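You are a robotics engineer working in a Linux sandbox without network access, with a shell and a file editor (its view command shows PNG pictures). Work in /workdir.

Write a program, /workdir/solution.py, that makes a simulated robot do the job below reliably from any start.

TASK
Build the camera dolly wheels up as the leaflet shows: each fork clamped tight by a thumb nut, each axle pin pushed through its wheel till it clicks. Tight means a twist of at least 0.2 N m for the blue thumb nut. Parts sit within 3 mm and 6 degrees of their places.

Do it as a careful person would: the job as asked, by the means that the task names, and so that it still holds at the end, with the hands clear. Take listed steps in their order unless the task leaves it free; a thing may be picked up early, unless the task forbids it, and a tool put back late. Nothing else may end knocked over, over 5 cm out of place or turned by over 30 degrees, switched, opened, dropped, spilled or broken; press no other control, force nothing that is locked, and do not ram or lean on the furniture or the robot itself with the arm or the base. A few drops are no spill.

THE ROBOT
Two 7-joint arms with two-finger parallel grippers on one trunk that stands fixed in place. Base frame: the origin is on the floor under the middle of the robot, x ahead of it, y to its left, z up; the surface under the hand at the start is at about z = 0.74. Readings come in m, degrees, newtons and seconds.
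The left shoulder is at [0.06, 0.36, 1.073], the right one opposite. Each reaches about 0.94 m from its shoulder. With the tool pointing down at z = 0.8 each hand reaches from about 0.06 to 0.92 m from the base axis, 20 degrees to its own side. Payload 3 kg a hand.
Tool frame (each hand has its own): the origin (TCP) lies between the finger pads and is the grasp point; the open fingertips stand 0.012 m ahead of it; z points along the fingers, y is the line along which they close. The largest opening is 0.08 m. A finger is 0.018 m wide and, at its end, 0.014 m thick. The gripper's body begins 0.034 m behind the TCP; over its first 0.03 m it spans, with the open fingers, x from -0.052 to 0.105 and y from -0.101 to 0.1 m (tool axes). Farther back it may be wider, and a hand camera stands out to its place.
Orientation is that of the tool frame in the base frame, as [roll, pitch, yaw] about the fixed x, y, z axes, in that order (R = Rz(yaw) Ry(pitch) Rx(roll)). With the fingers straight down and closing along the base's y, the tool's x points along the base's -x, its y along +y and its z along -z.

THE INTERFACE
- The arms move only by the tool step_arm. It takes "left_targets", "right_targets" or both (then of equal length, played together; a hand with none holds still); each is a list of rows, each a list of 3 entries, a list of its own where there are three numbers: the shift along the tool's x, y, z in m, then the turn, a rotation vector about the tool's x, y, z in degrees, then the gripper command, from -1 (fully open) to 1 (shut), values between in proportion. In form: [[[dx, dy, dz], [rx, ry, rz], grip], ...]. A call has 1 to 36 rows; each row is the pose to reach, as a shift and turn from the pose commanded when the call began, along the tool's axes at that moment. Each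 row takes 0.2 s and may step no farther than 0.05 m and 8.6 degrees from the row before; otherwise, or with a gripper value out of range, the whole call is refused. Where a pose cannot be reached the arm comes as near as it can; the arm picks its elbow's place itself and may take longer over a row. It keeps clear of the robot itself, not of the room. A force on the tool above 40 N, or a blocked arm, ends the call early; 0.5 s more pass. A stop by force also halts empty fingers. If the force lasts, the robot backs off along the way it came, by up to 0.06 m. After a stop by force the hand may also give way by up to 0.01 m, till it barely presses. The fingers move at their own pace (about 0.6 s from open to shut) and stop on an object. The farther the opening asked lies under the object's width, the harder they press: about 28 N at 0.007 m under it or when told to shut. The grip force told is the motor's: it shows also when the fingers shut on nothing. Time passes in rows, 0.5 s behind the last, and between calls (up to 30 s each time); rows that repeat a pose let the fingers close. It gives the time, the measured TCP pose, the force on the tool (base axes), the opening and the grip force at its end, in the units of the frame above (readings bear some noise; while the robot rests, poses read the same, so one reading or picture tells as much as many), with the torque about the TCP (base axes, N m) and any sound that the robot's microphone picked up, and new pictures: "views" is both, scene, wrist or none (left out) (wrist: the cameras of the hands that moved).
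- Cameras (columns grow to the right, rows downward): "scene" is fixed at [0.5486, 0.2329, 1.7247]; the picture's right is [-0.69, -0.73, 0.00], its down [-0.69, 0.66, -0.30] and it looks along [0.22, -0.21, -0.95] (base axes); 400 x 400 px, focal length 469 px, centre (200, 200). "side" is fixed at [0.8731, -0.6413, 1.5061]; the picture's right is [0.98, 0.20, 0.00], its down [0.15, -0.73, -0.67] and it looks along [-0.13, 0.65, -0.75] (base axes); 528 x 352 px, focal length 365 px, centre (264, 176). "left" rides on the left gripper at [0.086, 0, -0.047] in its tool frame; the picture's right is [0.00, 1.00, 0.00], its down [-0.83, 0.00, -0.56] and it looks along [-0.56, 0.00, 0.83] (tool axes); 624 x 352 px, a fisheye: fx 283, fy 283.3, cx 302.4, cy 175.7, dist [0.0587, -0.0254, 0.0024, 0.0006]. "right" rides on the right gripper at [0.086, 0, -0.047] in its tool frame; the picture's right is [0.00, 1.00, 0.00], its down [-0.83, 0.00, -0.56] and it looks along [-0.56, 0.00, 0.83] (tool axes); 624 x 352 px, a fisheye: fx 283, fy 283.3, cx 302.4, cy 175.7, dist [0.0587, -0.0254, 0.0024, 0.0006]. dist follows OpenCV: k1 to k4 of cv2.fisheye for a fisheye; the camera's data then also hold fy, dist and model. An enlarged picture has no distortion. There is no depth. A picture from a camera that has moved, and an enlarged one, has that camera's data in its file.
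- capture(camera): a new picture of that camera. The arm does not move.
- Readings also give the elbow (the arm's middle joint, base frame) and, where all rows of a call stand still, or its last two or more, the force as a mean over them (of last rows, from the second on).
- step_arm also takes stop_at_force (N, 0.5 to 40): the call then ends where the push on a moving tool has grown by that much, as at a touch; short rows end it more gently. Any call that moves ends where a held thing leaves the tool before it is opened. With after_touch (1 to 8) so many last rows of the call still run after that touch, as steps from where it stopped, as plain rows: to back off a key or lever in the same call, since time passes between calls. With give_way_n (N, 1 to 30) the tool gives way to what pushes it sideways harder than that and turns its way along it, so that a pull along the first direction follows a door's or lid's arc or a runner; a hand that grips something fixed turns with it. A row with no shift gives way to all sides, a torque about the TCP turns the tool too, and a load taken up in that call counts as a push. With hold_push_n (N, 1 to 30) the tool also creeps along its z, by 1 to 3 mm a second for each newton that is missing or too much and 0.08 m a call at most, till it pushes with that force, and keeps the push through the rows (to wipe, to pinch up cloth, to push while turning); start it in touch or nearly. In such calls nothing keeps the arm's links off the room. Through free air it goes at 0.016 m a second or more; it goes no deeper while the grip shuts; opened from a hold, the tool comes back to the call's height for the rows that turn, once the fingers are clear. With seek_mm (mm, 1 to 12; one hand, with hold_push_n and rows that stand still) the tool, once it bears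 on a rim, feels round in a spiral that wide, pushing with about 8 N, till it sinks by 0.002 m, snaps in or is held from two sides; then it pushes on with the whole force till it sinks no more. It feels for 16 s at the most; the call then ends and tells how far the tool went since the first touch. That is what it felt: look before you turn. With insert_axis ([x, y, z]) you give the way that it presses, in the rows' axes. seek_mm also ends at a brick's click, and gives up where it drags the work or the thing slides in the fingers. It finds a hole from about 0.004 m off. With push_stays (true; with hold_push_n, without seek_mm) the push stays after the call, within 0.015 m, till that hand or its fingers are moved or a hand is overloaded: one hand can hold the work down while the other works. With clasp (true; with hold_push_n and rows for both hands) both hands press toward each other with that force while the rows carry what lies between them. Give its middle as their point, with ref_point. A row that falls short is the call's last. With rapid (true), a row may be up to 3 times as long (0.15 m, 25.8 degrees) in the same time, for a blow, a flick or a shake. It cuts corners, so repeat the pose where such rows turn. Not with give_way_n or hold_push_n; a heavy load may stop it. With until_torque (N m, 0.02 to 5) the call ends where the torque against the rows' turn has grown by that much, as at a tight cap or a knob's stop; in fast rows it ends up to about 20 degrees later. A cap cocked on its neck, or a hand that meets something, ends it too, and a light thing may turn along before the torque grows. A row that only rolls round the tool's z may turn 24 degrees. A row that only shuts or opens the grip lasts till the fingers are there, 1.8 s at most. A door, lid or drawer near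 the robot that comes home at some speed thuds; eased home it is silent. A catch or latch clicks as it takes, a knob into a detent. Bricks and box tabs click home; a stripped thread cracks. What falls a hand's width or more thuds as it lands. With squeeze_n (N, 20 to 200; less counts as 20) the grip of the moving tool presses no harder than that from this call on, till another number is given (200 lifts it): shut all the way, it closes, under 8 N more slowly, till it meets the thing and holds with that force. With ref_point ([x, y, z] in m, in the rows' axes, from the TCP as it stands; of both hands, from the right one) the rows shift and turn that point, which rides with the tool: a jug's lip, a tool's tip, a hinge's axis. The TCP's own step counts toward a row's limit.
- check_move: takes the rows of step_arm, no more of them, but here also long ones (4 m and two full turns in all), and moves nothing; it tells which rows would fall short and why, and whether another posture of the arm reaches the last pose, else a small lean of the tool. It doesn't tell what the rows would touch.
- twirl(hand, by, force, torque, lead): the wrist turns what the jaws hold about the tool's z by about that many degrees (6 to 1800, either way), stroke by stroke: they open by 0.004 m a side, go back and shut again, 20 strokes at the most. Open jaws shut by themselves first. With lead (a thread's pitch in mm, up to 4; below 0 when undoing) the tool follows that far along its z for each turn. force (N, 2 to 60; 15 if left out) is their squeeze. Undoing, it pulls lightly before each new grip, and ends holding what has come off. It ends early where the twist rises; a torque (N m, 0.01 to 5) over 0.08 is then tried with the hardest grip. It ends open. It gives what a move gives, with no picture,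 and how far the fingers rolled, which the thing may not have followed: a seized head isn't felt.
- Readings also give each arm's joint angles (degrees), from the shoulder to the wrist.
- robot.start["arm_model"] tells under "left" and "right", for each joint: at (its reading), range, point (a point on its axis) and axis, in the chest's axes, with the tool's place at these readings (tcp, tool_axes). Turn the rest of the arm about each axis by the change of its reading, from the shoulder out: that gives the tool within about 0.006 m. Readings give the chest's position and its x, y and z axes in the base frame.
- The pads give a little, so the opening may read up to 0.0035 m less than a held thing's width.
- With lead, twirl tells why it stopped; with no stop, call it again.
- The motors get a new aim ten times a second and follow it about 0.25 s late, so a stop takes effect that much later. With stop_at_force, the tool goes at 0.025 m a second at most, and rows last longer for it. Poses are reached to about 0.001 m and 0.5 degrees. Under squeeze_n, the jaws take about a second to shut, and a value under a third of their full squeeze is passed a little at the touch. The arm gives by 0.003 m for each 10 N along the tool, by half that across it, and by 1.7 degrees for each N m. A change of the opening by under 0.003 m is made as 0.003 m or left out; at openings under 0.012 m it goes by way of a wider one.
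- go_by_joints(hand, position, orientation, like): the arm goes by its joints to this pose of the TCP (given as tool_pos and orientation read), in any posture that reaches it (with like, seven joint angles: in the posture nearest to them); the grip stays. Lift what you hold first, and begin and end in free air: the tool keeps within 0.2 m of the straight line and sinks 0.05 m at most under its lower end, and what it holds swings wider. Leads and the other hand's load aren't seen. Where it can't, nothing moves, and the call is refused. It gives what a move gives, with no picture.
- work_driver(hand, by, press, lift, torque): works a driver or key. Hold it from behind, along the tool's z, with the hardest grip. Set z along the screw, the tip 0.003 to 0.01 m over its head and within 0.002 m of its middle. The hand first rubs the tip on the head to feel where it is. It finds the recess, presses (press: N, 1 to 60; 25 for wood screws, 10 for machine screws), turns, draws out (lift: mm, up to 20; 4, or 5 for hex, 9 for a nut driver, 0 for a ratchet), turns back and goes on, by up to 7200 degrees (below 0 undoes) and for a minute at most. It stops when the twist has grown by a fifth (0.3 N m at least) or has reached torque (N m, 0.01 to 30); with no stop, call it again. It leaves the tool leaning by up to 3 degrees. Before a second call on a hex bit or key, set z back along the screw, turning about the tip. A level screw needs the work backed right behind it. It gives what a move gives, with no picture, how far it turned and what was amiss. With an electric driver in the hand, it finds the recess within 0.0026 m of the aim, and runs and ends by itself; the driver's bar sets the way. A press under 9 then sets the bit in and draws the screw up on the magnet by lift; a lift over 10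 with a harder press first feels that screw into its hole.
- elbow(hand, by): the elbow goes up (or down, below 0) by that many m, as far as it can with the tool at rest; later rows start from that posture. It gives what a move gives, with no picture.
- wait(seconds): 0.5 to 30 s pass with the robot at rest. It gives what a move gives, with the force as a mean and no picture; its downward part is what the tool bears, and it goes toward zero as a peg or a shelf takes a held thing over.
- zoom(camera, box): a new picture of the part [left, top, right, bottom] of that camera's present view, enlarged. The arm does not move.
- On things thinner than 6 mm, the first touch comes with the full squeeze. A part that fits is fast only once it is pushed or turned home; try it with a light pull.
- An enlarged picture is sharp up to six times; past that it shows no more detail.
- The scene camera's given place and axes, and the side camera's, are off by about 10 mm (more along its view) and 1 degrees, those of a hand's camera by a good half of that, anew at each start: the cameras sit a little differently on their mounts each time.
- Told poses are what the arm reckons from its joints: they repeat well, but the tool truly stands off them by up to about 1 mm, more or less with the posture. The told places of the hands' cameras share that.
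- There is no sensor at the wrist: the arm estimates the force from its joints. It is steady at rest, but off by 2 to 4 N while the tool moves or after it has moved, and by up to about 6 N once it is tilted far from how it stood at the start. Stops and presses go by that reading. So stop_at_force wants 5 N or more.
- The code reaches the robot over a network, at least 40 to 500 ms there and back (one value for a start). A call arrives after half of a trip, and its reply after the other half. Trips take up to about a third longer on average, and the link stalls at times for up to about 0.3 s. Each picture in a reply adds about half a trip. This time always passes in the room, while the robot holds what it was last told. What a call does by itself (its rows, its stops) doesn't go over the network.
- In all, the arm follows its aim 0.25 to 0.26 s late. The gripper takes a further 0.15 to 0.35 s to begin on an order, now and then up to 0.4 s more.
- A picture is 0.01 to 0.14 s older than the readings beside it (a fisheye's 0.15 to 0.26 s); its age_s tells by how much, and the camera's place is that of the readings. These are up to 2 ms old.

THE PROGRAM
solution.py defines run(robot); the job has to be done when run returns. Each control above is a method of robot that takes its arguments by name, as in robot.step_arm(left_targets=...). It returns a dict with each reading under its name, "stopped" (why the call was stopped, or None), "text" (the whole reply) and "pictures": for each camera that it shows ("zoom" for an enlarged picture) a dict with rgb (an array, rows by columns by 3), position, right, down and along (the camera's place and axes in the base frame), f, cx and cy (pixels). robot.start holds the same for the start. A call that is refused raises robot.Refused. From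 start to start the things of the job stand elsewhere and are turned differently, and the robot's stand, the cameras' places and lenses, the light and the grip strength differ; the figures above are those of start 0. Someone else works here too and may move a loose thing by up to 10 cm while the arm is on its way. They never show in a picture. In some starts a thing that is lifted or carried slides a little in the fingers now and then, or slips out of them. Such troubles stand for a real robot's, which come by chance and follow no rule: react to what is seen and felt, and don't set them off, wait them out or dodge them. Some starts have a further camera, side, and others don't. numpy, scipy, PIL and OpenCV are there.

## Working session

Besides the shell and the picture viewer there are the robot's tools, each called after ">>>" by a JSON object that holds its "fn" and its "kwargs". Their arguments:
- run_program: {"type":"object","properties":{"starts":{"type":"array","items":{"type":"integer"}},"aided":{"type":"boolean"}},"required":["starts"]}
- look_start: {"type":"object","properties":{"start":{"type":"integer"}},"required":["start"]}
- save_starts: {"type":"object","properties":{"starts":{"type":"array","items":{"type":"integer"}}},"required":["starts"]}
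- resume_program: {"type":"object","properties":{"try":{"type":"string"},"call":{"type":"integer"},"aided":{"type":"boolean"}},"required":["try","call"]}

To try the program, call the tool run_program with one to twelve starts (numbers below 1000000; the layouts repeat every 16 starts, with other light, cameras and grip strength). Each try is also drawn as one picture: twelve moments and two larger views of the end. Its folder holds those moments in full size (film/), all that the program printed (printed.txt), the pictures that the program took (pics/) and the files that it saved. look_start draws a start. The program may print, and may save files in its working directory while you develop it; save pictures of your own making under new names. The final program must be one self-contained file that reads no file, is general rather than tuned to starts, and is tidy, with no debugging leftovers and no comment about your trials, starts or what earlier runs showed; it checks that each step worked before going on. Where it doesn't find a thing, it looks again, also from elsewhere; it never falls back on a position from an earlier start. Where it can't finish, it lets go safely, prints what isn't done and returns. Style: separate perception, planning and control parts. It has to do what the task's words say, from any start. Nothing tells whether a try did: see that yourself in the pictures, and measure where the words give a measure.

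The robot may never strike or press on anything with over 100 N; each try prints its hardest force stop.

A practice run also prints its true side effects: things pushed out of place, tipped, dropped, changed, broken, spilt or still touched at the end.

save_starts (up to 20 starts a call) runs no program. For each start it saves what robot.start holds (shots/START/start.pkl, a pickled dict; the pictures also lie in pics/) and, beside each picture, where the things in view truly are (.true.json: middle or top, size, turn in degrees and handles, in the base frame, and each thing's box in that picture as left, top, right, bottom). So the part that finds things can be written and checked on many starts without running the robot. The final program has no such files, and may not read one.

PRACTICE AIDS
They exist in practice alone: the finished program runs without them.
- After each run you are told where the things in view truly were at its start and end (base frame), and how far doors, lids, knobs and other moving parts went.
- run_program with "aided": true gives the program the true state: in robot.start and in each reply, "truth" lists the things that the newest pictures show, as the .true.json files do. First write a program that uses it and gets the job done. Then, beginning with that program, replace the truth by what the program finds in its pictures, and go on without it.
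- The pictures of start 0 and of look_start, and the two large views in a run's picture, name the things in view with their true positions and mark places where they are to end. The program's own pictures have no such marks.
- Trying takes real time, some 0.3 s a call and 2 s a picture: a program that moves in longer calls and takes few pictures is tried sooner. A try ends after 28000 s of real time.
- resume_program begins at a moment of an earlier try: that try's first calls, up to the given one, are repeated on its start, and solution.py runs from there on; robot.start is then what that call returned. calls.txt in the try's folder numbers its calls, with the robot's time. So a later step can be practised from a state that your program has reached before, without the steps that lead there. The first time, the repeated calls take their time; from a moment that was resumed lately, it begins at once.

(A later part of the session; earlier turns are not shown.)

>>> {"fn": "run_program", "kwargs": {"starts": [65,73,75,76,77,78,79,80,81,82,83,84]}}

```text
start 65: the program ran to its end; ended at 1308 s after 582 calls; force stops 0; side effects: none; picture: runs/041_start65/film.png
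truly, at the start (base frame, m): dolly deck middle [0.766, -0.017, 0.75], turned -87.0 degrees; wheel fork middle [0.597, 0.013, 0.761], turned 92.0 degrees; dolly wheel middle [0.833, 0.288, 0.771], turned -172.0 degrees; wheel fork middle [0.622, 0.127, 0.761], turned 79.0 degrees; dolly wheel middle [0.839, 0.238, 0.771], turned -172.0 degrees; wheel fork middle [0.593, -0.106, 0.761], turned -89.0 degrees; dolly wheel middle [0.909, -0.292, 0.771], turned -180.0 degrees; wheel fork middle [0.628, -0.216, 0.761], turned -78.0 degrees; dolly wheel middle [0.91, -0.342, 0.771], turned -180.0 degrees; blue thumb nut middle [0.594, 0.209, 0.748], turned -120.0 degrees; axle pin middle [0.727, 0.254, 0.756], turned -145.0 degrees; blue thumb nut middle [0.661, 0.28, 0.748], turned -76.0 degrees; axle pin middle [0.768, 0.259, 0.756], turned -145.0 degrees; blue thumb nut middle [0.701, -0.388, 0.748], turned -98.0 degrees; axle pin middle [0.8, -0.324, 0.756], turned -150.0 degrees; blue thumb nut middle [0.733, -0.283, 0.748], turned -68.0 degrees
truly, at the end (base frame, m): dolly deck middle [0.686, -0.055, 0.75], turned -79.0 degrees; wheel fork middle [0.611, 0.01, 0.769], turned -79.0 degrees; dolly wheel middle [0.605, 0.037, 0.78], turned 12.0 degrees; wheel fork middle [0.729, 0.033, 0.769], turned -80.0 degrees; dolly wheel middle [0.724, 0.059, 0.78], turned 19.0 degrees; wheel fork middle [0.642, -0.144, 0.769], turned 100.0 degrees; dolly wheel middle [0.765, -0.147, 0.78], turned -169.0 degrees; wheel fork middle [0.759, -0.12, 0.769], turned 101.0 degrees; dolly wheel middle [0.648, -0.17, 0.78], turned -168.0 degrees; blue thumb nut middle [0.617, -0.018, 0.761], turned -116.0 degrees; axle pin middle [0.604, 0.042, 0.78], turned -167.0 degrees; blue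 thumb nut middle [0.735, 0.005, 0.761], turned -88.0 degrees; axle pin middle [0.723, 0.065, 0.781], turned 6.0 degrees; blue thumb nut middle [0.636, -0.116, 0.761], turned 59.0 degrees; axle pin middle [0.649, -0.176, 0.78], turned -172.0 degrees; blue thumb nut middle [0.754, -0.093, 0.761], turned 78.0 degrees

start 73: the program ran to its end; ended at 1676 s after 768 calls; force stops 0; side effects: none; picture: runs/041_start73/film.png
truly, at the start (base frame, m): dolly deck middle [0.792, 0.001, 0.75], turned -73.0 degrees; wheel fork middle [0.624, 0.044, 0.761], turned 91.0 degrees; dolly wheel middle [0.85, 0.281, 0.771], turned -178.0 degrees; wheel fork middle [0.593, 0.165, 0.761], turned 97.0 degrees; dolly wheel middle [0.851, 0.231, 0.771], turned -178.0 degrees; wheel fork middle [0.591, -0.104, 0.761], turned -86.0 degrees; dolly wheel middle [0.858, -0.273, 0.771], turned 147.0 degrees; wheel fork middle [0.666, -0.229, 0.761], turned -90.0 degrees; dolly wheel middle [0.832, -0.316, 0.771], turned 147.0 degrees; blue thumb nut middle [0.591, 0.26, 0.748], turned -87.0 degrees; axle pin middle [0.74, 0.257, 0.756], turned -150.0 degrees; blue thumb nut middle [0.679, 0.295, 0.748], turned -85.0 degrees; axle pin middle [0.782, 0.258, 0.756], turned -150.0 degrees; blue thumb nut middle [0.664, -0.353, 0.748], turned -65.0 degrees; axle pin middle [0.75, -0.24, 0.756], turned 177.0 degrees; blue thumb nut middle [0.59, -0.266, 0.748], turned -83.0 degrees
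truly, at the end (base frame, m): dolly deck middle [0.671, 0.0, 0.75], turned -114.0 degrees; wheel fork middle [0.648, 0.096, 0.769], turned -115.0 degrees; dolly wheel middle [0.658, 0.12, 0.78], turned -23.0 degrees; wheel fork middle [0.757, 0.047, 0.769], turned -115.0 degrees; dolly wheel middle [0.767, 0.071, 0.78], turned -22.0 degrees; wheel fork middle [0.584, -0.047, 0.769], turned 67.0 degrees; dolly wheel middle [0.682, -0.12, 0.78], turned 154.0 degrees; wheel fork middle [0.693, -0.096, 0.769], turned 67.0 degrees; dolly wheel middle [0.573, -0.072, 0.78], turned -23.0 degrees; blue thumb nut middle [0.636, 0.07, 0.761], turned -129.0 degrees; axle pin middle [0.66, 0.126, 0.78], turned -19.0 degrees; blue thumb nut middle [0.746, 0.021, 0.761], turned -130.0 degrees; axle pin middle [0.77, 0.077, 0.78], turned -121.0 degrees; blue thumb nut middle [0.595, -0.021, 0.761], turned 70.0 degrees; axle pin middle [0.57, -0.078, 0.78], turned 127.0 degrees; blue thumb nut middle [0.705, -0.071, 0.761], turned 36.0 degrees

start 75: the program ran to its end; ended at 1207 s after 601 calls; force stops 0; side effects: none; picture: runs/041_start75/film.png
truly, at the start (base frame, m): dolly deck middle [0.759, -0.032, 0.75], turned -92.0 degrees; wheel fork middle [0.604, 0.02, 0.761], turned 90.0 degrees; dolly wheel middle [0.916, 0.284, 0.771], turned -177.0 degrees; wheel fork middle [0.622, 0.144, 0.761], turned 80.0 degrees; dolly wheel middle [0.917, 0.234, 0.771], turned -177.0 degrees; wheel fork middle [0.604, -0.104, 0.761], turned -85.0 degrees; dolly wheel middle [0.855, -0.218, 0.771], turned -166.0 degrees; wheel fork middle [0.627, -0.222, 0.761], turned -90.0 degrees; dolly wheel middle [0.868, -0.266, 0.771], turned -166.0 degrees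; blue thumb nut middle [0.62, 0.259, 0.748], turned -84.0 degrees; axle pin middle [0.806, 0.259, 0.756], turned -149.0 degrees; blue thumb nut middle [0.691, 0.266, 0.748], turned -111.0 degrees; axle pin middle [0.848, 0.26, 0.756], turned -149.0 degrees; blue thumb nut middle [0.621, -0.327, 0.748], turned -63.0 degrees; axle pin middle [0.756, -0.273, 0.756], turned -137.0 degrees; blue thumb nut middle [0.747, -0.374, 0.748], turned -120.0 degrees
truly, at the end (base frame, m): dolly deck middle [0.692, -0.031, 0.75], turned -81.0 degrees; wheel fork middle [0.621, 0.037, 0.769], turned -83.0 degrees; dolly wheel middle [0.616, 0.063, 0.78], turned -169.0 degrees; wheel fork middle [0.739, 0.055, 0.769], turned -82.0 degrees; dolly wheel middle [0.735, 0.081, 0.78], turned -170.0 degrees; wheel fork middle [0.645, -0.118, 0.769], turned 99.0 degrees; dolly wheel middle [0.767, -0.126, 0.78], turned -171.0 degrees; wheel fork middle [0.763, -0.1, 0.769], turned 98.0 degrees; dolly wheel middle [0.649, -0.144, 0.78], turned 10.0 degrees; blue thumb nut middle [0.625, 0.009, 0.761], turned -80.0 degrees; axle pin middle [0.615, 0.07, 0.78], turned -174.0 degrees; blue thumb nut middle [0.744, 0.027, 0.761], turned -117.0 degrees; axle pin middle [0.734, 0.087, 0.781], turned 6.0 degrees; blue thumb nut middle [0.64, -0.09, 0.761], turned 100.0 degrees; axle pin middle [0.65, -0.15, 0.78], turned 12.0 degrees; blue thumb nut middle [0.759, -0.072, 0.761], turned 87.0 degrees
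Looking again: the fingers missed a nut.
Looking again: a nut is no longer where it was.

start 76: the program ran to its end; ended at 1263 s after 602 calls; force stops 0; side effects: none; picture: runs/041_start76/film.png
truly, at the start (base frame, m): dolly deck middle [0.812, -0.065, 0.75], turned -75.0 degrees; wheel fork middle [0.615, 0.027, 0.761], turned 98.0 degrees; dolly wheel middle [0.851, 0.295, 0.771], turned -174.0 degrees; wheel fork middle [0.617, 0.138, 0.761], turned 87.0 degrees; dolly wheel middle [0.855, 0.245, 0.771], turned -174.0 degrees; wheel fork middle [0.653, -0.09, 0.761], turned -100.0 degrees; dolly wheel middle [0.876, -0.276, 0.771], turned -165.0 degrees; wheel fork middle [0.629, -0.196, 0.761], turned -90.0 degrees; dolly wheel middle [0.889, -0.324, 0.771], turned -165.0 degrees; blue thumb nut middle [0.607, 0.284, 0.748], turned -106.0 degrees; axle pin middle [0.743, 0.263, 0.756], turned -146.0 degrees; blue thumb nut middle [0.701, 0.169, 0.748], turned -83.0 degrees; axle pin middle [0.785, 0.267, 0.756], turned -146.0 degrees; blue thumb nut middle [0.653, -0.366, 0.748], turned -80.0 degrees; axle pin middle [0.778, -0.333, 0.756], turned -136.0 degrees; blue thumb nut middle [0.635, -0.303, 0.748], turned -66.0 degrees
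truly, at the end (base frame, m): dolly deck middle [0.672, -0.075, 0.75], turned -85.0 degrees; wheel fork middle [0.606, -0.003, 0.769], turned -87.0 degrees; dolly wheel middle [0.604, 0.023, 0.78], turned 4.0 degrees; wheel fork middle [0.726, 0.008, 0.769], turned -84.0 degrees; dolly wheel middle [0.723, 0.035, 0.78], turned 22.0 degrees; wheel fork middle [0.62, -0.158, 0.769], turned 94.0 degrees; dolly wheel middle [0.622, -0.184, 0.78], turned -174.0 degrees; wheel fork middle [0.739, -0.148, 0.769], turned 94.0 degrees; dolly wheel middle [0.741, -0.174, 0.78], turned 5.0 degrees; blue thumb nut middle [0.608, -0.031, 0.761], turned -115.0 degrees; axle pin middle [0.604, 0.03, 0.78], turned 179.0 degrees; blue thumb nut middle [0.728, -0.021, 0.761], turned -67.0 degrees; axle pin middle [0.723, 0.04, 0.781], turned -2.0 degrees; blue thumb nut middle [0.617, -0.13, 0.761], turned 99.0 degrees; axle pin middle [0.623, -0.191, 0.78], turned 8.0 degrees; blue thumb nut middle [0.736, -0.12, 0.761], turned 43.0 degrees

start 77: the program ran to its end; ended at 1636 s after 697 calls; force stops 1, the hardest at 40 N; side effects: none; picture: runs/041_start77/film.png
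truly, at the start (base frame, m): dolly deck middle [0.763, -0.013, 0.75], turned -89.0 degrees; wheel fork middle [0.609, 0.011, 0.761], turned 99.0 degrees; dolly wheel middle [0.911, 0.25, 0.771], turned -163.0 degrees; wheel fork middle [0.619, 0.122, 0.761], turned 69.0 degrees; dolly wheel middle [0.925, 0.202, 0.771], turned -163.0 degrees; wheel fork middle [0.618, -0.103, 0.761], turned -84.0 degrees; dolly wheel middle [0.862, -0.254, 0.771], turned -172.0 degrees; wheel fork middle [0.631, -0.208, 0.761], turned -79.0 degrees; dolly wheel middle [0.869, -0.303, 0.771], turned -172.0 degrees; blue thumb nut middle [0.711, 0.311, 0.748], turned -87.0 degrees; axle pin middle [0.811, 0.199, 0.756], turned -135.0 degrees; blue thumb nut middle [0.704, 0.158, 0.748], turned -94.0 degrees; axle pin middle [0.852, 0.211, 0.756], turned -135.0 degrees; blue thumb nut middle [0.697, -0.395, 0.748], turned -93.0 degrees; axle pin middle [0.757, -0.299, 0.756], turned -143.0 degrees; blue thumb nut middle [0.634, -0.301, 0.748], turned -71.0 degrees
truly, at the end (base frame, m): dolly deck middle [0.697, -0.049, 0.75], turned -82.0 degrees; wheel fork middle [0.626, 0.019, 0.769], turned -77.0 degrees; dolly wheel middle [0.623, 0.047, 0.78], turned -173.0 degrees; wheel fork middle [0.745, 0.037, 0.769], turned -80.0 degrees; dolly wheel middle [0.741, 0.063, 0.78], turned 8.0 degrees; wheel fork middle [0.649, -0.135, 0.769], turned 97.0 degrees; dolly wheel middle [0.654, -0.162, 0.78], turned 11.0 degrees; wheel fork middle [0.768, -0.117, 0.769], turned 98.0 degrees; dolly wheel middle [0.772, -0.143, 0.78], turned 9.0 degrees; blue thumb nut middle [0.63, -0.009, 0.761], turned -79.0 degrees; axle pin middle [0.622, 0.052, 0.78], turned 179.0 degrees; blue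 thumb nut middle [0.749, 0.009, 0.761], turned -61.0 degrees; axle pin middle [0.74, 0.07, 0.781], turned -105.0 degrees; blue thumb nut middle [0.645, -0.108, 0.761], turned 79.0 degrees; axle pin middle [0.655, -0.168, 0.78], turned -172.0 degrees; blue thumb nut middle [0.764, -0.09, 0.761], turned 170.0 degrees
Looking again: a nut slipped from the fingers.
Looking again: no nut is seen at the far right site.
Looking again: a nut slipped from the fingers.

start 78: the program ran to its end; ended at 1259 s after 603 calls; force stops 0; side effects: none; picture: runs/041_start78/film.png
truly, at the start (base frame, m): dolly deck middle [0.795, -0.013, 0.75], turned -106.0 degrees; wheel fork middle [0.608, 0.018, 0.761], turned 72.0 degrees; dolly wheel middle [0.853, 0.257, 0.771], turned -164.0 degrees; wheel fork middle [0.627, 0.155, 0.761], turned 78.0 degrees; dolly wheel middle [0.865, 0.208, 0.771], turned -164.0 degrees; wheel fork middle [0.593, -0.089, 0.761], turned -99.0 degrees; dolly wheel middle [0.859, -0.268, 0.771], turned 172.0 degrees; wheel fork middle [0.628, -0.193, 0.761], turned -88.0 degrees; dolly wheel middle [0.853, -0.318, 0.771], turned 172.0 degrees; blue thumb nut middle [0.601, 0.271, 0.748], turned -124.0 degrees; axle pin middle [0.751, 0.208, 0.756], turned -137.0 degrees; blue thumb nut middle [0.657, 0.265, 0.748], turned -77.0 degrees; axle pin middle [0.792, 0.218, 0.756], turned -137.0 degrees; blue thumb nut middle [0.652, -0.367, 0.748], turned -115.0 degrees; axle pin middle [0.746, -0.283, 0.756], turned -159.0 degrees; blue thumb nut middle [0.651, -0.31, 0.748], turned -117.0 degrees
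truly, at the end (base frame, m): dolly deck middle [0.691, -0.02, 0.75], turned -93.0 degrees; wheel fork middle [0.635, 0.061, 0.769], turned -94.0 degrees; dolly wheel middle [0.636, 0.088, 0.78], turned -2.0 degrees; wheel fork middle [0.755, 0.055, 0.769], turned -92.0 degrees; dolly wheel middle [0.756, 0.082, 0.78], turned 177.0 degrees; wheel fork middle [0.627, -0.095, 0.769], turned 86.0 degrees; dolly wheel middle [0.745, -0.129, 0.78], turned -7.0 degrees; wheel fork middle [0.747, -0.102, 0.769], turned 92.0 degrees; dolly wheel middle [0.626, -0.121, 0.78], turned -3.0 degrees; blue thumb nut middle [0.753, 0.026, 0.761], turned -155.0 degrees; axle pin middle [0.636, 0.094, 0.78], turned 174.0 degrees; blue thumb nut middle [0.634, 0.033, 0.761], turned -90.0 degrees; axle pin middle [0.757, 0.087, 0.78], turned 174.0 degrees; blue thumb nut middle [0.748, -0.074, 0.761], turned 48.0 degrees; axle pin middle [0.626, -0.128, 0.78], turned -26.0 degrees; blue thumb nut middle [0.628, -0.067, 0.761], turned 6.0 degrees

start 79: the program ran to its end; ended at 1302 s after 644 calls; force stops 1, the hardest at 40 N; side effects: none; picture: runs/041_start79/film.png
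truly, at the start (base frame, m): dolly deck middle [0.774, -0.007, 0.75], turned -82.0 degrees; wheel fork middle [0.628, 0.014, 0.761], turned 88.0 degrees; dolly wheel middle [0.892, 0.294, 0.771], turned -165.0 degrees; wheel fork middle [0.63, 0.167, 0.761], turned 92.0 degrees; dolly wheel middle [0.904, 0.246, 0.771], turned -165.0 degrees; wheel fork middle [0.614, -0.087, 0.761], turned -93.0 degrees; dolly wheel middle [0.852, -0.24, 0.771], turned -161.0 degrees; wheel fork middle [0.631, -0.228, 0.761], turned -71.0 degrees; dolly wheel middle [0.869, -0.287, 0.771], turned -161.0 degrees; blue thumb nut middle [0.62, 0.294, 0.748], turned -82.0 degrees; axle pin middle [0.791, 0.247, 0.756], turned -137.0 degrees; blue thumb nut middle [0.72, 0.192, 0.748], turned -111.0 degrees; axle pin middle [0.831, 0.257, 0.756], turned -137.0 degrees; blue thumb nut middle [0.631, -0.368, 0.748], turned -70.0 degrees; axle pin middle [0.758, -0.304, 0.756], turned -132.0 degrees; blue thumb nut middle [0.663, -0.309, 0.748], turned -54.0 degrees
truly, at the end (base frame, m): dolly deck middle [0.679, -0.045, 0.75], turned -101.0 degrees; wheel fork middle [0.636, 0.043, 0.769], turned -100.0 degrees; dolly wheel middle [0.641, 0.069, 0.78], turned 168.0 degrees; wheel fork middle [0.753, 0.02, 0.769], turned -101.0 degrees; dolly wheel middle [0.759, 0.047, 0.78], turned 168.0 degrees; wheel fork middle [0.605, -0.11, 0.769], turned 81.0 degrees; dolly wheel middle [0.6, -0.136, 0.78], turned -12.0 degrees; wheel fork middle [0.723, -0.134, 0.769], turned 80.0 degrees; dolly wheel middle [0.717, -0.159, 0.78], turned 168.0 degrees; blue thumb nut middle [0.748, -0.008, 0.761], turned 69.0 degrees; axle pin middle [0.643, 0.076, 0.78], turned 166.0 degrees; blue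 thumb nut middle [0.63, 0.016, 0.761], turned -131.0 degrees; axle pin middle [0.76, 0.052, 0.781], turned -20.0 degrees; blue thumb nut middle [0.611, -0.082, 0.761], turned 74.0 degrees; axle pin middle [0.599, -0.143, 0.78], turned -21.0 degrees; blue thumb nut middle [0.728, -0.106, 0.761], turned 88.0 degrees

start 80: the program ran to its end; ended at 1435 s after 666 calls; force stops 0; side effects: none; picture: runs/041_start80/film.png
truly, at the start (base frame, m): dolly deck middle [0.801, -0.048, 0.75], turned -111.0 degrees; wheel fork middle [0.615, 0.03, 0.761], turned 96.0 degrees; dolly wheel middle [0.864, 0.289, 0.771], turned -153.0 degrees; wheel fork middle [0.62, 0.159, 0.761], turned 80.0 degrees; dolly wheel middle [0.886, 0.244, 0.771], turned -153.0 degrees; wheel fork middle [0.605, -0.089, 0.761], turned -111.0 degrees; dolly wheel middle [0.858, -0.281, 0.771], turned -153.0 degrees; wheel fork middle [0.624, -0.21, 0.761], turned -105.0 degrees; dolly wheel middle [0.881, -0.325, 0.771], turned -153.0 degrees; blue thumb nut middle [0.699, 0.16, 0.748], turned -117.0 degrees; axle pin middle [0.775, 0.221, 0.756], turned -125.0 degrees; blue thumb nut middle [0.687, 0.239, 0.748], turned -118.0 degrees; axle pin middle [0.813, 0.24, 0.756], turned -125.0 degrees; blue thumb nut middle [0.653, -0.375, 0.748], turned -97.0 degrees; axle pin middle [0.774, -0.358, 0.756], turned -124.0 degrees; blue thumb nut middle [0.666, -0.293, 0.748], turned -106.0 degrees
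truly, at the end (base frame, m): dolly deck middle [0.684, -0.052, 0.75], turned -98.0 degrees; wheel fork middle [0.635, 0.034, 0.769], turned -98.0 degrees; dolly wheel middle [0.639, 0.061, 0.78], turned -8.0 degrees; wheel fork middle [0.753, 0.018, 0.769], turned -98.0 degrees; dolly wheel middle [0.757, 0.044, 0.78], turned 173.0 degrees; wheel fork middle [0.614, -0.121, 0.769], turned 81.0 degrees; dolly wheel middle [0.611, -0.148, 0.78], turned -6.0 degrees; wheel fork middle [0.733, -0.137, 0.769], turned 82.0 degrees; dolly wheel middle [0.73, -0.164, 0.78], turned 175.0 degrees; blue thumb nut middle [0.75, -0.01, 0.761], turned -117.0 degrees; axle pin middle [0.639, 0.067, 0.78], turned 158.0 degrees; blue thumb nut middle [0.631, 0.006, 0.761], turned -142.0 degrees; axle pin middle [0.757, 0.051, 0.78], turned 168.0 degrees; blue thumb nut middle [0.618, -0.093, 0.761], turned 46.0 degrees; axle pin middle [0.611, -0.154, 0.78], turned -80.0 degrees; blue thumb nut middle [0.737, -0.109, 0.761], turned 40.0 degrees
Looking again: a fork slipped from the fingers.

start 81: the program ran to its end; ended at 1462 s after 612 calls; force stops 0; side effects: none; picture: runs/041_start81/film.png
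truly, at the start (base frame, m): dolly deck middle [0.766, -0.017, 0.75], turned -87.0 degrees; wheel fork middle [0.597, 0.012, 0.761], turned 92.0 degrees; dolly wheel middle [0.834, 0.288, 0.771], turned -172.0 degrees; wheel fork middle [0.622, 0.127, 0.761], turned 79.0 degrees; dolly wheel middle [0.839, 0.238, 0.771], turned -172.0 degrees; wheel fork middle [0.593, -0.107, 0.761], turned -89.0 degrees; dolly wheel middle [0.909, -0.293, 0.771], turned -180.0 degrees; wheel fork middle [0.628, -0.217, 0.761], turned -78.0 degrees; dolly wheel middle [0.91, -0.343, 0.771], turned -180.0 degrees; blue thumb nut middle [0.594, 0.208, 0.748], turned -120.0 degrees; axle pin middle [0.727, 0.254, 0.756], turned -145.0 degrees; blue thumb nut middle [0.661, 0.28, 0.748], turned -76.0 degrees; axle pin middle [0.768, 0.258, 0.756], turned -145.0 degrees; blue thumb nut middle [0.701, -0.389, 0.748], turned -98.0 degrees; axle pin middle [0.8, -0.324, 0.756], turned -150.0 degrees; blue thumb nut middle [0.733, -0.283, 0.748], turned -68.0 degrees
truly, at the end (base frame, m): dolly deck middle [0.69, -0.055, 0.75], turned -77.0 degrees; wheel fork middle [0.613, 0.007, 0.769], turned -76.0 degrees; dolly wheel middle [0.608, 0.033, 0.78], turned 13.0 degrees; wheel fork middle [0.73, 0.035, 0.769], turned -75.0 degrees; dolly wheel middle [0.724, 0.061, 0.78], turned 14.0 degrees; wheel fork middle [0.65, -0.145, 0.769], turned 102.0 degrees; dolly wheel middle [0.657, -0.171, 0.78], turned -165.0 degrees; wheel fork middle [0.767, -0.117, 0.769], turned 103.0 degrees; dolly wheel middle [0.773, -0.142, 0.78], turned -165.0 degrees; blue thumb nut middle [0.62, -0.02, 0.761], turned -112.0 degrees; axle pin middle [0.606, 0.039, 0.78], turned -166.0 degrees; blue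 thumb nut middle [0.737, 0.008, 0.761], turned -89.0 degrees; axle pin middle [0.723, 0.067, 0.78], turned 11.0 degrees; blue thumb nut middle [0.643, -0.117, 0.761], turned 74.0 degrees; axle pin middle [0.659, -0.176, 0.78], turned 17.0 degrees; blue thumb nut middle [0.76, -0.09, 0.761], turned 70.0 degrees
Looking again: a fork slipped from the fingers.
Looking again: a fork is no longer where it was.

start 82: the program ran to its end; ended at 1393 s after 627 calls; force stops 0; side effects: none; picture: runs/041_start82/film.png
truly, at the start (base frame, m): dolly deck middle [0.782, -0.019, 0.75], turned -89.0 degrees; wheel fork middle [0.604, 0.044, 0.761], turned 98.0 degrees; dolly wheel middle [0.864, 0.267, 0.771], turned 172.0 degrees; wheel fork middle [0.618, 0.153, 0.761], turned 85.0 degrees; dolly wheel middle [0.856, 0.218, 0.771], turned 172.0 degrees; wheel fork middle [0.646, -0.065, 0.761], turned -78.0 degrees; dolly wheel middle [0.922, -0.282, 0.771], turned 177.0 degrees; wheel fork middle [0.645, -0.219, 0.761], turned -82.0 degrees; dolly wheel middle [0.921, -0.332, 0.771], turned 177.0 degrees; blue thumb nut middle [0.606, 0.245, 0.748], turned -93.0 degrees; axle pin middle [0.752, 0.263, 0.756], turned -160.0 degrees; blue thumb nut middle [0.676, 0.159, 0.748], turned -80.0 degrees; axle pin middle [0.793, 0.257, 0.756], turned -160.0 degrees; blue thumb nut middle [0.68, -0.345, 0.748], turned -91.0 degrees; axle pin middle [0.811, -0.307, 0.756], turned -153.0 degrees; blue thumb nut middle [0.606, -0.303, 0.748], turned -119.0 degrees
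truly, at the end (base frame, m): dolly deck middle [0.689, -0.015, 0.75], turned -76.0 degrees; wheel fork middle [0.611, 0.046, 0.769], turned -76.0 degrees; dolly wheel middle [0.721, 0.102, 0.78], turned 28.0 degrees; wheel fork middle [0.728, 0.076, 0.769], turned -77.0 degrees; dolly wheel middle [0.604, 0.072, 0.78], turned 16.0 degrees; wheel fork middle [0.651, -0.105, 0.769], turned 108.0 degrees; dolly wheel middle [0.772, -0.1, 0.78], turned -167.0 degrees; wheel fork middle [0.766, -0.075, 0.769], turned 105.0 degrees; dolly wheel middle [0.657, -0.13, 0.78], turned -165.0 degrees; blue thumb nut middle [0.619, 0.019, 0.761], turned -87.0 degrees; axle pin middle [0.603, 0.078, 0.78], turned 7.0 degrees; blue thumb nut middle [0.735, 0.049, 0.761], turned -73.0 degrees; axle pin middle [0.719, 0.108, 0.781], turned 5.0 degrees; blue thumb nut middle [0.643, -0.078, 0.761], turned 95.0 degrees; axle pin middle [0.659, -0.137, 0.78], turned 17.0 degrees; blue thumb nut middle [0.76, -0.048, 0.761], turned 46.0 degrees
Looking again: a fork slipped from the fingers.
Looking again: the right arm was stopped: stopped in row 12 (right hand): the held thing left the tool; the commanded pose is now the measured one.
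Looking again: a fork slipped from the fingers.
Looking again: a nut slipped from the fingers.
Looking again: a wheel slipped from the fingers.

start 83: the program ran to its end; ended at 1329 s after 610 calls; force stops 0; side effects: none; picture: runs/041_start83/film.png
truly, at the start (base frame, m): dolly deck middle [0.787, -0.02, 0.75], turned -76.0 degrees; wheel fork middle [0.604, 0.033, 0.761], turned 88.0 degrees; dolly wheel middle [0.919, 0.227, 0.771], turned 168.0 degrees; wheel fork middle [0.618, 0.162, 0.761], turned 98.0 degrees; dolly wheel middle [0.908, 0.178, 0.771], turned 168.0 degrees; wheel fork middle [0.615, -0.099, 0.761], turned -80.0 degrees; dolly wheel middle [0.857, -0.303, 0.771], turned 159.0 degrees; wheel fork middle [0.632, -0.208, 0.761], turned -88.0 degrees; dolly wheel middle [0.839, -0.35, 0.771], turned 159.0 degrees; blue thumb nut middle [0.721, 0.287, 0.748], turned -72.0 degrees; axle pin middle [0.807, 0.231, 0.756], turned -164.0 degrees; blue thumb nut middle [0.697, 0.16, 0.748], turned -85.0 degrees; axle pin middle [0.848, 0.221, 0.756], turned -164.0 degrees; blue thumb nut middle [0.635, -0.362, 0.748], turned -98.0 degrees; axle pin middle [0.744, -0.291, 0.756], turned -172.0 degrees; blue thumb nut middle [0.605, -0.289, 0.748], turned -120.0 degrees
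truly, at the end (base frame, m): dolly deck middle [0.675, -0.03, 0.75], turned -103.0 degrees; wheel fork middle [0.633, 0.06, 0.769], turned -104.0 degrees; dolly wheel middle [0.756, 0.059, 0.78], turned 169.0 degrees; wheel fork middle [0.75, 0.033, 0.769], turned -104.0 degrees; dolly wheel middle [0.638, 0.085, 0.78], turned 169.0 degrees; wheel fork middle [0.599, -0.092, 0.769], turned 76.0 degrees; dolly wheel middle [0.71, -0.146, 0.78], turned -13.0 degrees; wheel fork middle [0.716, -0.12, 0.769], turned 79.0 degrees; dolly wheel middle [0.594, -0.119, 0.78], turned -12.0 degrees; blue thumb nut middle [0.627, 0.032, 0.761], turned -104.0 degrees; axle pin middle [0.64, 0.092, 0.78], turned 164.0 degrees; blue thumb nut middle [0.744, 0.005, 0.761], turned -61.0 degrees; axle pin middle [0.757, 0.065, 0.781], turned -13.0 degrees; blue thumb nut middle [0.605, -0.065, 0.761], turned 43.0 degrees; axle pin middle [0.592, -0.125, 0.78], turned -9.0 degrees; blue thumb nut middle [0.722, -0.092, 0.761], turned 25.0 degrees
Looking again: a nut is no longer where it was.

start 84: the program ran to its end; ended at 1175 s after 592 calls; force stops 0; side effects: none; picture: runs/041_start84/film.png
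truly, at the start (base frame, m): dolly deck middle [0.809, -0.071, 0.75], turned -94.0 degrees; wheel fork middle [0.634, 0.027, 0.761], turned 82.0 degrees; dolly wheel middle [0.848, 0.251, 0.771], turned -165.0 degrees; wheel fork middle [0.649, 0.143, 0.761], turned 63.0 degrees; dolly wheel middle [0.859, 0.202, 0.771], turned -165.0 degrees; wheel fork middle [0.67, -0.088, 0.761], turned -95.0 degrees; dolly wheel middle [0.875, -0.299, 0.771], turned 177.0 degrees; wheel fork middle [0.641, -0.207, 0.761], turned -117.0 degrees; dolly wheel middle [0.873, -0.349, 0.771], turned 177.0 degrees; blue thumb nut middle [0.644, 0.291, 0.748], turned -64.0 degrees; axle pin middle [0.746, 0.204, 0.756], turned -137.0 degrees; blue thumb nut middle [0.627, 0.227, 0.748], turned -77.0 degrees; axle pin middle [0.787, 0.214, 0.756], turned -137.0 degrees; blue thumb nut middle [0.708, -0.395, 0.748], turned -97.0 degrees; axle pin middle [0.764, -0.324, 0.756], turned -153.0 degrees; blue thumb nut middle [0.704, -0.302, 0.748], turned -101.0 degrees
truly, at the end (base frame, m): dolly deck middle [0.668, -0.052, 0.75], turned -97.0 degrees; wheel fork middle [0.619, 0.033, 0.769], turned -99.0 degrees; dolly wheel middle [0.622, 0.059, 0.78], turned -7.0 degrees; wheel fork middle [0.738, 0.018, 0.769], turned -96.0 degrees; dolly wheel middle [0.741, 0.044, 0.78], turned 173.0 degrees; wheel fork middle [0.599, -0.121, 0.769], turned 81.0 degrees; dolly wheel middle [0.715, -0.164, 0.78], turned -13.0 degrees; wheel fork middle [0.718, -0.137, 0.769], turned 81.0 degrees; dolly wheel middle [0.596, -0.148, 0.78], turned 174.0 degrees; blue thumb nut middle [0.734, -0.01, 0.761], turned -100.0 degrees; axle pin middle [0.622, 0.066, 0.78], turned 9.0 degrees; blue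 thumb nut middle [0.615, 0.005, 0.761], turned -89.0 degrees; axle pin middle [0.742, 0.051, 0.78], turned -7.0 degrees; blue thumb nut middle [0.602, -0.094, 0.761], turned 41.0 degrees; axle pin middle [0.596, -0.154, 0.78], turned -9.0 degrees; blue thumb nut middle [0.721, -0.109, 0.761], turned 33.0 degrees
```

```bash
cd /workdir && ls runs | tail -20 && cat solution.py | head -20 && wc -l src/*.py
```

```text
040_start67
040_start68
040_start69
040_start70
040_start71
040_start72
040_start73
040_start74
041_start65
041_start73
041_start75
041_start76
041_start77
041_start78
041_start79
041_start80
041_start81
041_start82
041_start83
041_start84
import sys; sys.path.insert(0,'/workdir/dev')
import harness
def run(robot): harness.go(robot)
  106 src/00_head.py
  262 src/10_shapes.py
  202 src/20_vision.py
  222 src/25_find.py
  174 src/30_planning.py
  194 src/32_grasps.py
   97 src/35_drag.py
  139 src/40_control.py
  235 src/50_lookout.py
  393 src/60_job.py
 2024 total
```

```bash
cd /workdir && for s in 77 79; do d=$(ls -d runs/041_start$s* ); echo == $d; ls $d; grep -n -i "40\b\|stopped\|overload" $d/log.txt | grep -i -v "stopped=None" | head -30; done
```

```text
== runs/041_start77
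calls.txt
film
film.png
log.txt
ov
pics
printed.txt
recs.pkl
solution.py
states
12:  23.0 #7     l 7  [604.8   4.2 840.3] hd-0/0 F [ 0.4 -0.5  0.9] Tz -0.03 w80.0/0 j7 35.8  
19:  27.3 #10 relocate p4 fork 0.83 [10.5  2.6  0.  -0.3  0.6  0.3] at [605.1 -13.8 740. ] 99.2 
65:  76.1 #27 relocate p12 fork 0.79 [-0.6  0.8  0.2 -0.4 -0.2  0.2] at [614.4 -75.  740.2] -83.6 
71:  79.9 #29 relocate p13 fork 0.83 [ 0.5  0.3  0.7 -0.5 -0.   0.6] at [615.3 -75.6 740.7] -84.6 
85:  84.5 #31 relocate p9 marks 0.25 [-0.1 -0.1 -0.  -0.   0.   0.1] at [643.2 -16.7 740. ] 91.7 
89:  84.5 #31 detect p9 fork 40.1s 0.82[ 617.2 -104.1  755. ]/-83/t0 0.78[607.6  10.  755. ]/99/t0 0.77[ 630.8 -208.5  755. ]/-78/t0 0.27[656.3 -96.8 755. ]/-88/t0 0.25[ 768.5 -262.2  755. ]/8/t0
97:  84.5 #31 detect p9 wheel 6.0s 0.33[ 859.2 -249.9  771. ]/140/t0 0.30[ 831.  -245.3  771. ]/53/t0 0.27[ 840.1 -270.1  771. ]/170/t0
104:  84.5 #31 == mount left fork [613.2 -15.8 740. ] near left
105:  84.5 #31 == seize left fork [613.2 -15.8 740. ] 
116: 131.1 #40 held_pose p16 fork 0.70 [-0.2 -0.3 -0.2 -0.7 -0.1  0.1] at [735.6  35.9 770.3] 91.0 
117: 131.1 #40 relocate p16 marks 0.53 [ 1.2 -1.5 -0.1 -0.   0.   0.1] at [763.6 -12.6 739.9] 90.8 
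124: 140.7 #46     l 3  [687.9  71.8 843. ] hd1/0 F [-0.2 -1.1 -2. ] Tz 0.05 w39.8/0 j7 27.8  
125: 140.7 #47 relocate p17 fork 0.80 [ 0.1 -0.5 -0.2 -0.6 -0.1 -0.3] at [703.4  36.7 747.8] 90.5 
126: 140.7 #47 ==== advance [1, 0, 0, 0] deck [763.6 -12.6] 90.8
127: 140.7 #47 == mount right fork [614.  -76.3 740. ] near right
128: 140.7 #47 == seize right fork [614.  -76.3 740. ] 
163: 191.1 #74 detect p22 deck 40.5s 0.64[704.8 -51.2 747.9]/107/t0 0.15[ 747.  -281.7  748. ]/95/t0
164: 191.1 #74 relocate p22 marks 0.66 [ 1.1 -1.8 -0.  -0.  -0.  -0.2] at [704.4 -51.3 740. ] 107.4 
166: 191.1 #74 relocate p22 marks 0.14 [ 8.8 11.8 -0.   0.  -0.  -5.8] at [ 734.3 -274.2  740. ] 90.0 
168: 191.1 #74 == mount right fork [ 625.1 -181.1  740. ] far right
169: 191.1 #74 == seize right fork [ 625.1 -181.1  740. ] 
173: 211.4 #78 relocate p23 fork 0.92 [-1.   0.3  0.1 -0.   0.  -0.1] at [ 625.2 -180.   740.1] -78.4 
192: 231.1 #91 == mount left fork [609.4  96.7 740. ] far left
193: 231.1 #91 == seize left fork [609.4  96.7 740. ] 
197: 241.0 #95 relocate p26 fork 0.77 [-0.3 -0.2 -0.  -0.  -0.   0.1] at [609.4  96.4 740. ] 69.5 
206: 251.1 #101 relocate p27 marks 0.60 [ 0.1 -0.3 -0.  -0.  -0.   0.2] at [704.  -51.3 740. ] 107.5 
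216: 260.7 #108 == mount left nut [711.  311.5 740. ] near left
217: 260.7 #108 == seize left nut [711.  311.5 740. ] 
219: 264.7 #110 relocate p29 nut 0.86 [-0.7 -0.4  0.  -0.   0.   0. ] at [710.3 311.1 740. ] 0.0 col1
259: 328.2 #140     l 10 rapid=True [631.7 -21.1 772.9] hd143/0 F [ 0.1 -0.4 -1.2] Tz 0.13 w24.4/38 j7 -157.5  
== runs/041_start79
calls.txt
film
film.png
log.txt
ov
pics
printed.txt
recs.pkl
solution.py
states
11:  10.5 #6 == calibrate left [622.5 -10.7 740.3]
18:  30.3 #9     l 15  [624.7  -1.2 910.2] hd-90/25 F [ 0.2  0.  -0.5] Tz -0.06 w80.1/0 j7 -40.2  
31:  39.5 #14 relocate p6 fork 0.80 [ 0.5  0.   0.5  0.3 -0.1 -0.3] at [627.2 -12.8 740.5] 87.6 
37:  44.2 #16 relocate p7 fork 0.86 [ 0.1 -0.1  0.1  0.1 -0.4  0.1] at [627.1 -13.3 740.1] 87.4 
71:  79.9 #29 relocate p13 fork 0.82 [ 0.6 -0.1  0.7 -0.   0.2  0.4] at [ 623.  -201.6  740.7] -70.7 
77:  84.5 #31 relocate p14 fork 0.92 [ 0.2 -0.3  0.1  0.8 -0.5  0.1] at [ 622.5 -201.4  740.1] -70.5 
104:  84.5 #31 == mount left fork [626.4 -12.6 740. ] near left
105:  84.5 #31 == seize left fork [626.4 -12.6 740. ] 
108: 120.5 #34 relocate p15 fork 0.81 [-0.7 -0.6  0.1 -0.  -0.  -0.4] at [627.  -13.3 740.1] 87.5 
116: 130.8 #40 held_pose p16 fork 0.80 [-0.2  0.1 -0.3 -0.4 -0.3  0.2] at [742.6  38.6 770. ] 98.9 
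117: 130.8 #40 relocate p16 marks 0.74 [ 0.8  2.1 -0.1 -0.   0.  -0.5] at [773.3  -6.  739.9] 98.2 
124: 140.2 #46     l 3  [687.2  67.  842.7] hd8/0 F [-1.3 -1.2  0.7] Tz 0.1 w39.9/0 j7 32.2  
125: 140.2 #47 relocate p17 fork 0.77 [ 0.3 -0.2 -0.5 -0.3 -0.1 -0.3] at [706.9  35.2 747.5] 97.9 
126: 140.2 #47 ==== advance [1, 0, 0, 0] deck [773.2  -6. ] 98.2
127: 140.2 #47 == mount right fork [614.6 -56.8 740. ] near right
128: 140.2 #47 == seize right fork [614.6 -56.8 740. ] 
131: 147.0 #50 relocate p18 fork 0.83 [ 0.8  1.8  0.1  0.  -0.   0.6] at [616.4 -57.8 740.1] -92.6 
156: 178.3 #68     r 2  [722.3 -63.9 766.4] hd99/0 F [ 1.1  1.2 -0.2] Tz 0.17 w10.0/0 j7 -64.7 stopped in row 1 (right hand): the force on the tool passed its limit at 40 N (the readings are from after the stop); the commanded pose is now the measured one stops so far: 1, the hardest at 40 N
157: 181.7 #69     r 13  [614.  -88.7 766.3] hd99/0 F [ 2.6  4.  -0.4] Tz -0.12 w7.3/25 j7 -58.5  stops so far: 1, the hardest at 40 N
158: 183.1 #70     r 2  [612.5 -88.6 766.3] hd99/0 F [-0.6  2.6 -0.4] Tz -0.1 w20.2/0 j7 -58.4  stops so far: 1, the hardest at 40 N
159: 184.6 #71     r 4  [612.1 -88.6 806.1] hd99/0 F [ 0.6  0.7 -1.1] Tz -0.11 w20.2/0 j7 -59.6  stops so far: 1, the hardest at 40 N
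161: 186.7 #72     r 7  [ 641.  -116.3  956.9] hd65/5 F [0.9 0.2 0.8] Tz 0.01 w80.1/0 j7 -34.4  stops so far: 1, the hardest at 40 N
163: 186.7 #73 relocate p22 marks 0.60 [-5.3 -4.6  0.3 -0.  -0.  -5.2] at [681.  -46.4 740.3] 82.4 
164: 186.7 #73 relocate p22 marks 0.61 [-0.   0.   0.3 -0.  -0.  -0. ] at [681.  -46.2 740.3] 82.6 
165: 186.7 #73 relocate p22 marks 0.12 [-22.1 -13.6   0.   -0.    0.    5.8] at [599.8 115.2 740. ] 89.7 
167: 186.7 #73 == mount right fork [ 623.6 -201.5  740. ] far right
168: 186.7 #73 == seize right fork [ 623.6 -201.5  740. ] 
169: 198.4 #74     r 8  [ 643.4 -254.   831.1] hd20/0 F [ 0.6  1.6 -0.5] Tz 0.01 w43.0/0 j7 -6.4  stops so far: 1, the hardest at 40 N
171: 199.9 #76     r 2  [ 640.7 -252.4  797.9] hd20/0 F [1.1 0.3 1.5] Tz 0.1 w43.0/0 j7 -5.4  stops so far: 1, the hardest at 40 N
172: 202.2 #77     r 8 stop_at_force=8.0 [ 640.6 -252.7  769.7] hd20/0 F [1.6 1.5 0.5] Tz 0.09 w43.0/0 j7 -5.1  stops so far: 1, the hardest at 40 N
```

```bash
cd /workdir && sed -n 140,160p runs/041_start79/log.txt | cut -c1-260; echo; grep -n "passed its limit" runs/041_start77/log.txt | cut -c1-300
```

```text
 157.5 #56 relocate p19 marks 0.58 [ 0.3 -1.  -0.1 -0.  -0.   0.6] at [774.2  -5.6 739.9] 98.8 
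 160.0 #57     r 3  [ 731.9 -119.5  798.3] hd9/1 F [ 2.8  0.2 -1.7] Tz -0.12 w29.9/25 j7 11.5  
 161.1 #58     r 2  [ 731.8 -118.   793.8] hd9/1 F [ 3.1  0.  -1.9] Tz -0.13 w29.9/25 j7 11.6  
 162.9 #59     r 6 stop_at_force=8.0 [ 731.9 -118.6  778.3] hd9/1 F [ 1.7 -0.3  1.7] Tz 0.08 w29.9/25 j7 11.9 TOUCH6 
 164.2 #60     r 2  [ 731.9 -118.6  778.3] hd9/1 F [ 1.7 -0.5  1.8] Tz 0.07 w39.9/0 j7 11.9  
 165.7 #61     r 4  [ 732.4 -117.9  818.4] hd9/1 F [ 0.4 -0.2 -1.2] Tz 0.11 w39.9/0 j7 11.9  
 165.7 #61 == finish_fork right near right
 167.0 #62     r 3  [ 713.  -101.2  842.9] hd9/0 F [ 0.6  0.2 -1.6] Tz -0.16 w39.9/0 j7 14.0  
 167.0 #63 relocate p20 fork 0.82 [ 0.   0.5  0.1  0.8 -0.2  0.4] at [723.  -64.1 748.1] -80.9 
 167.0 #63 ==== advance [1, 1, 0, 0] deck [774.2  -5.6] 98.8
 167.0 #63 == make_way fork
 167.0 #63 == draw_deck right near right [-108.  -24.    0.]
 173.3 #64     r 13  [722.5 -64.7 827.6] hd99/0 F [ 2.1  0.6 -0.6] Tz 0.12 w24.0/0 j7 -65.2  
 173.3 #65 relocate p21 fork 0.76 [0.2 0.  0.  0.  0.  0. ] at [722.6 -64.4 748. ] -81.2 
 174.8 #66     r 2  [722.7 -64.4 793.6] hd99/0 F [ 1.2  1.9 -0.3] Tz 0.0 w24.0/0 j7 -64.9  
 177.3 #67     r 9 stop_at_force=8.0 [722.7 -63.9 766.2] hd99/0 F [0.5 0.9 1.9] Tz 0.23 w23.6/0 j7 -64.7  
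 178.3 #68     r 2  [722.3 -63.9 766.4] hd99/0 F [ 1.1  1.2 -0.2] Tz 0.17 w10.0/0 j7 -64.7 stopped in row 1 (right hand): the force on the tool passed its limit at 40 N (the readings are from after the stop); the commanded pose is now the measured one stops so
 181.7 #69     r 13  [614.  -88.7 766.3] hd99/0 F [ 2.6  4.  -0.4] Tz -0.12 w7.3/25 j7 -58.5  stops so far: 1, the hardest at 40 N
 183.1 #70     r 2  [612.5 -88.6 766.3] hd99/0 F [-0.6  2.6 -0.4] Tz -0.1 w20.2/0 j7 -58.4  stops so far: 1, the hardest at 40 N
 184.6 #71     r 4  [612.1 -88.6 806.1] hd99/0 F [ 0.6  0.7 -1.1] Tz -0.11 w20.2/0 j7 -59.6  stops so far: 1, the hardest at 40 N
 184.6 #71 == find_deck

568: 828.5 #369     r 20  [771.6 -90.1 771.7] hd110/1 F [-0.6 -1.5 -1.8] Tz 0.23 w24.6/38 j7 -81.1 stopped in row 14 (right hand): the force on the tool passed its limit at 40 N (the readings are from after the stop); the commanded pose is now the measured one stops so far: 1, the hardest at 40 N
```

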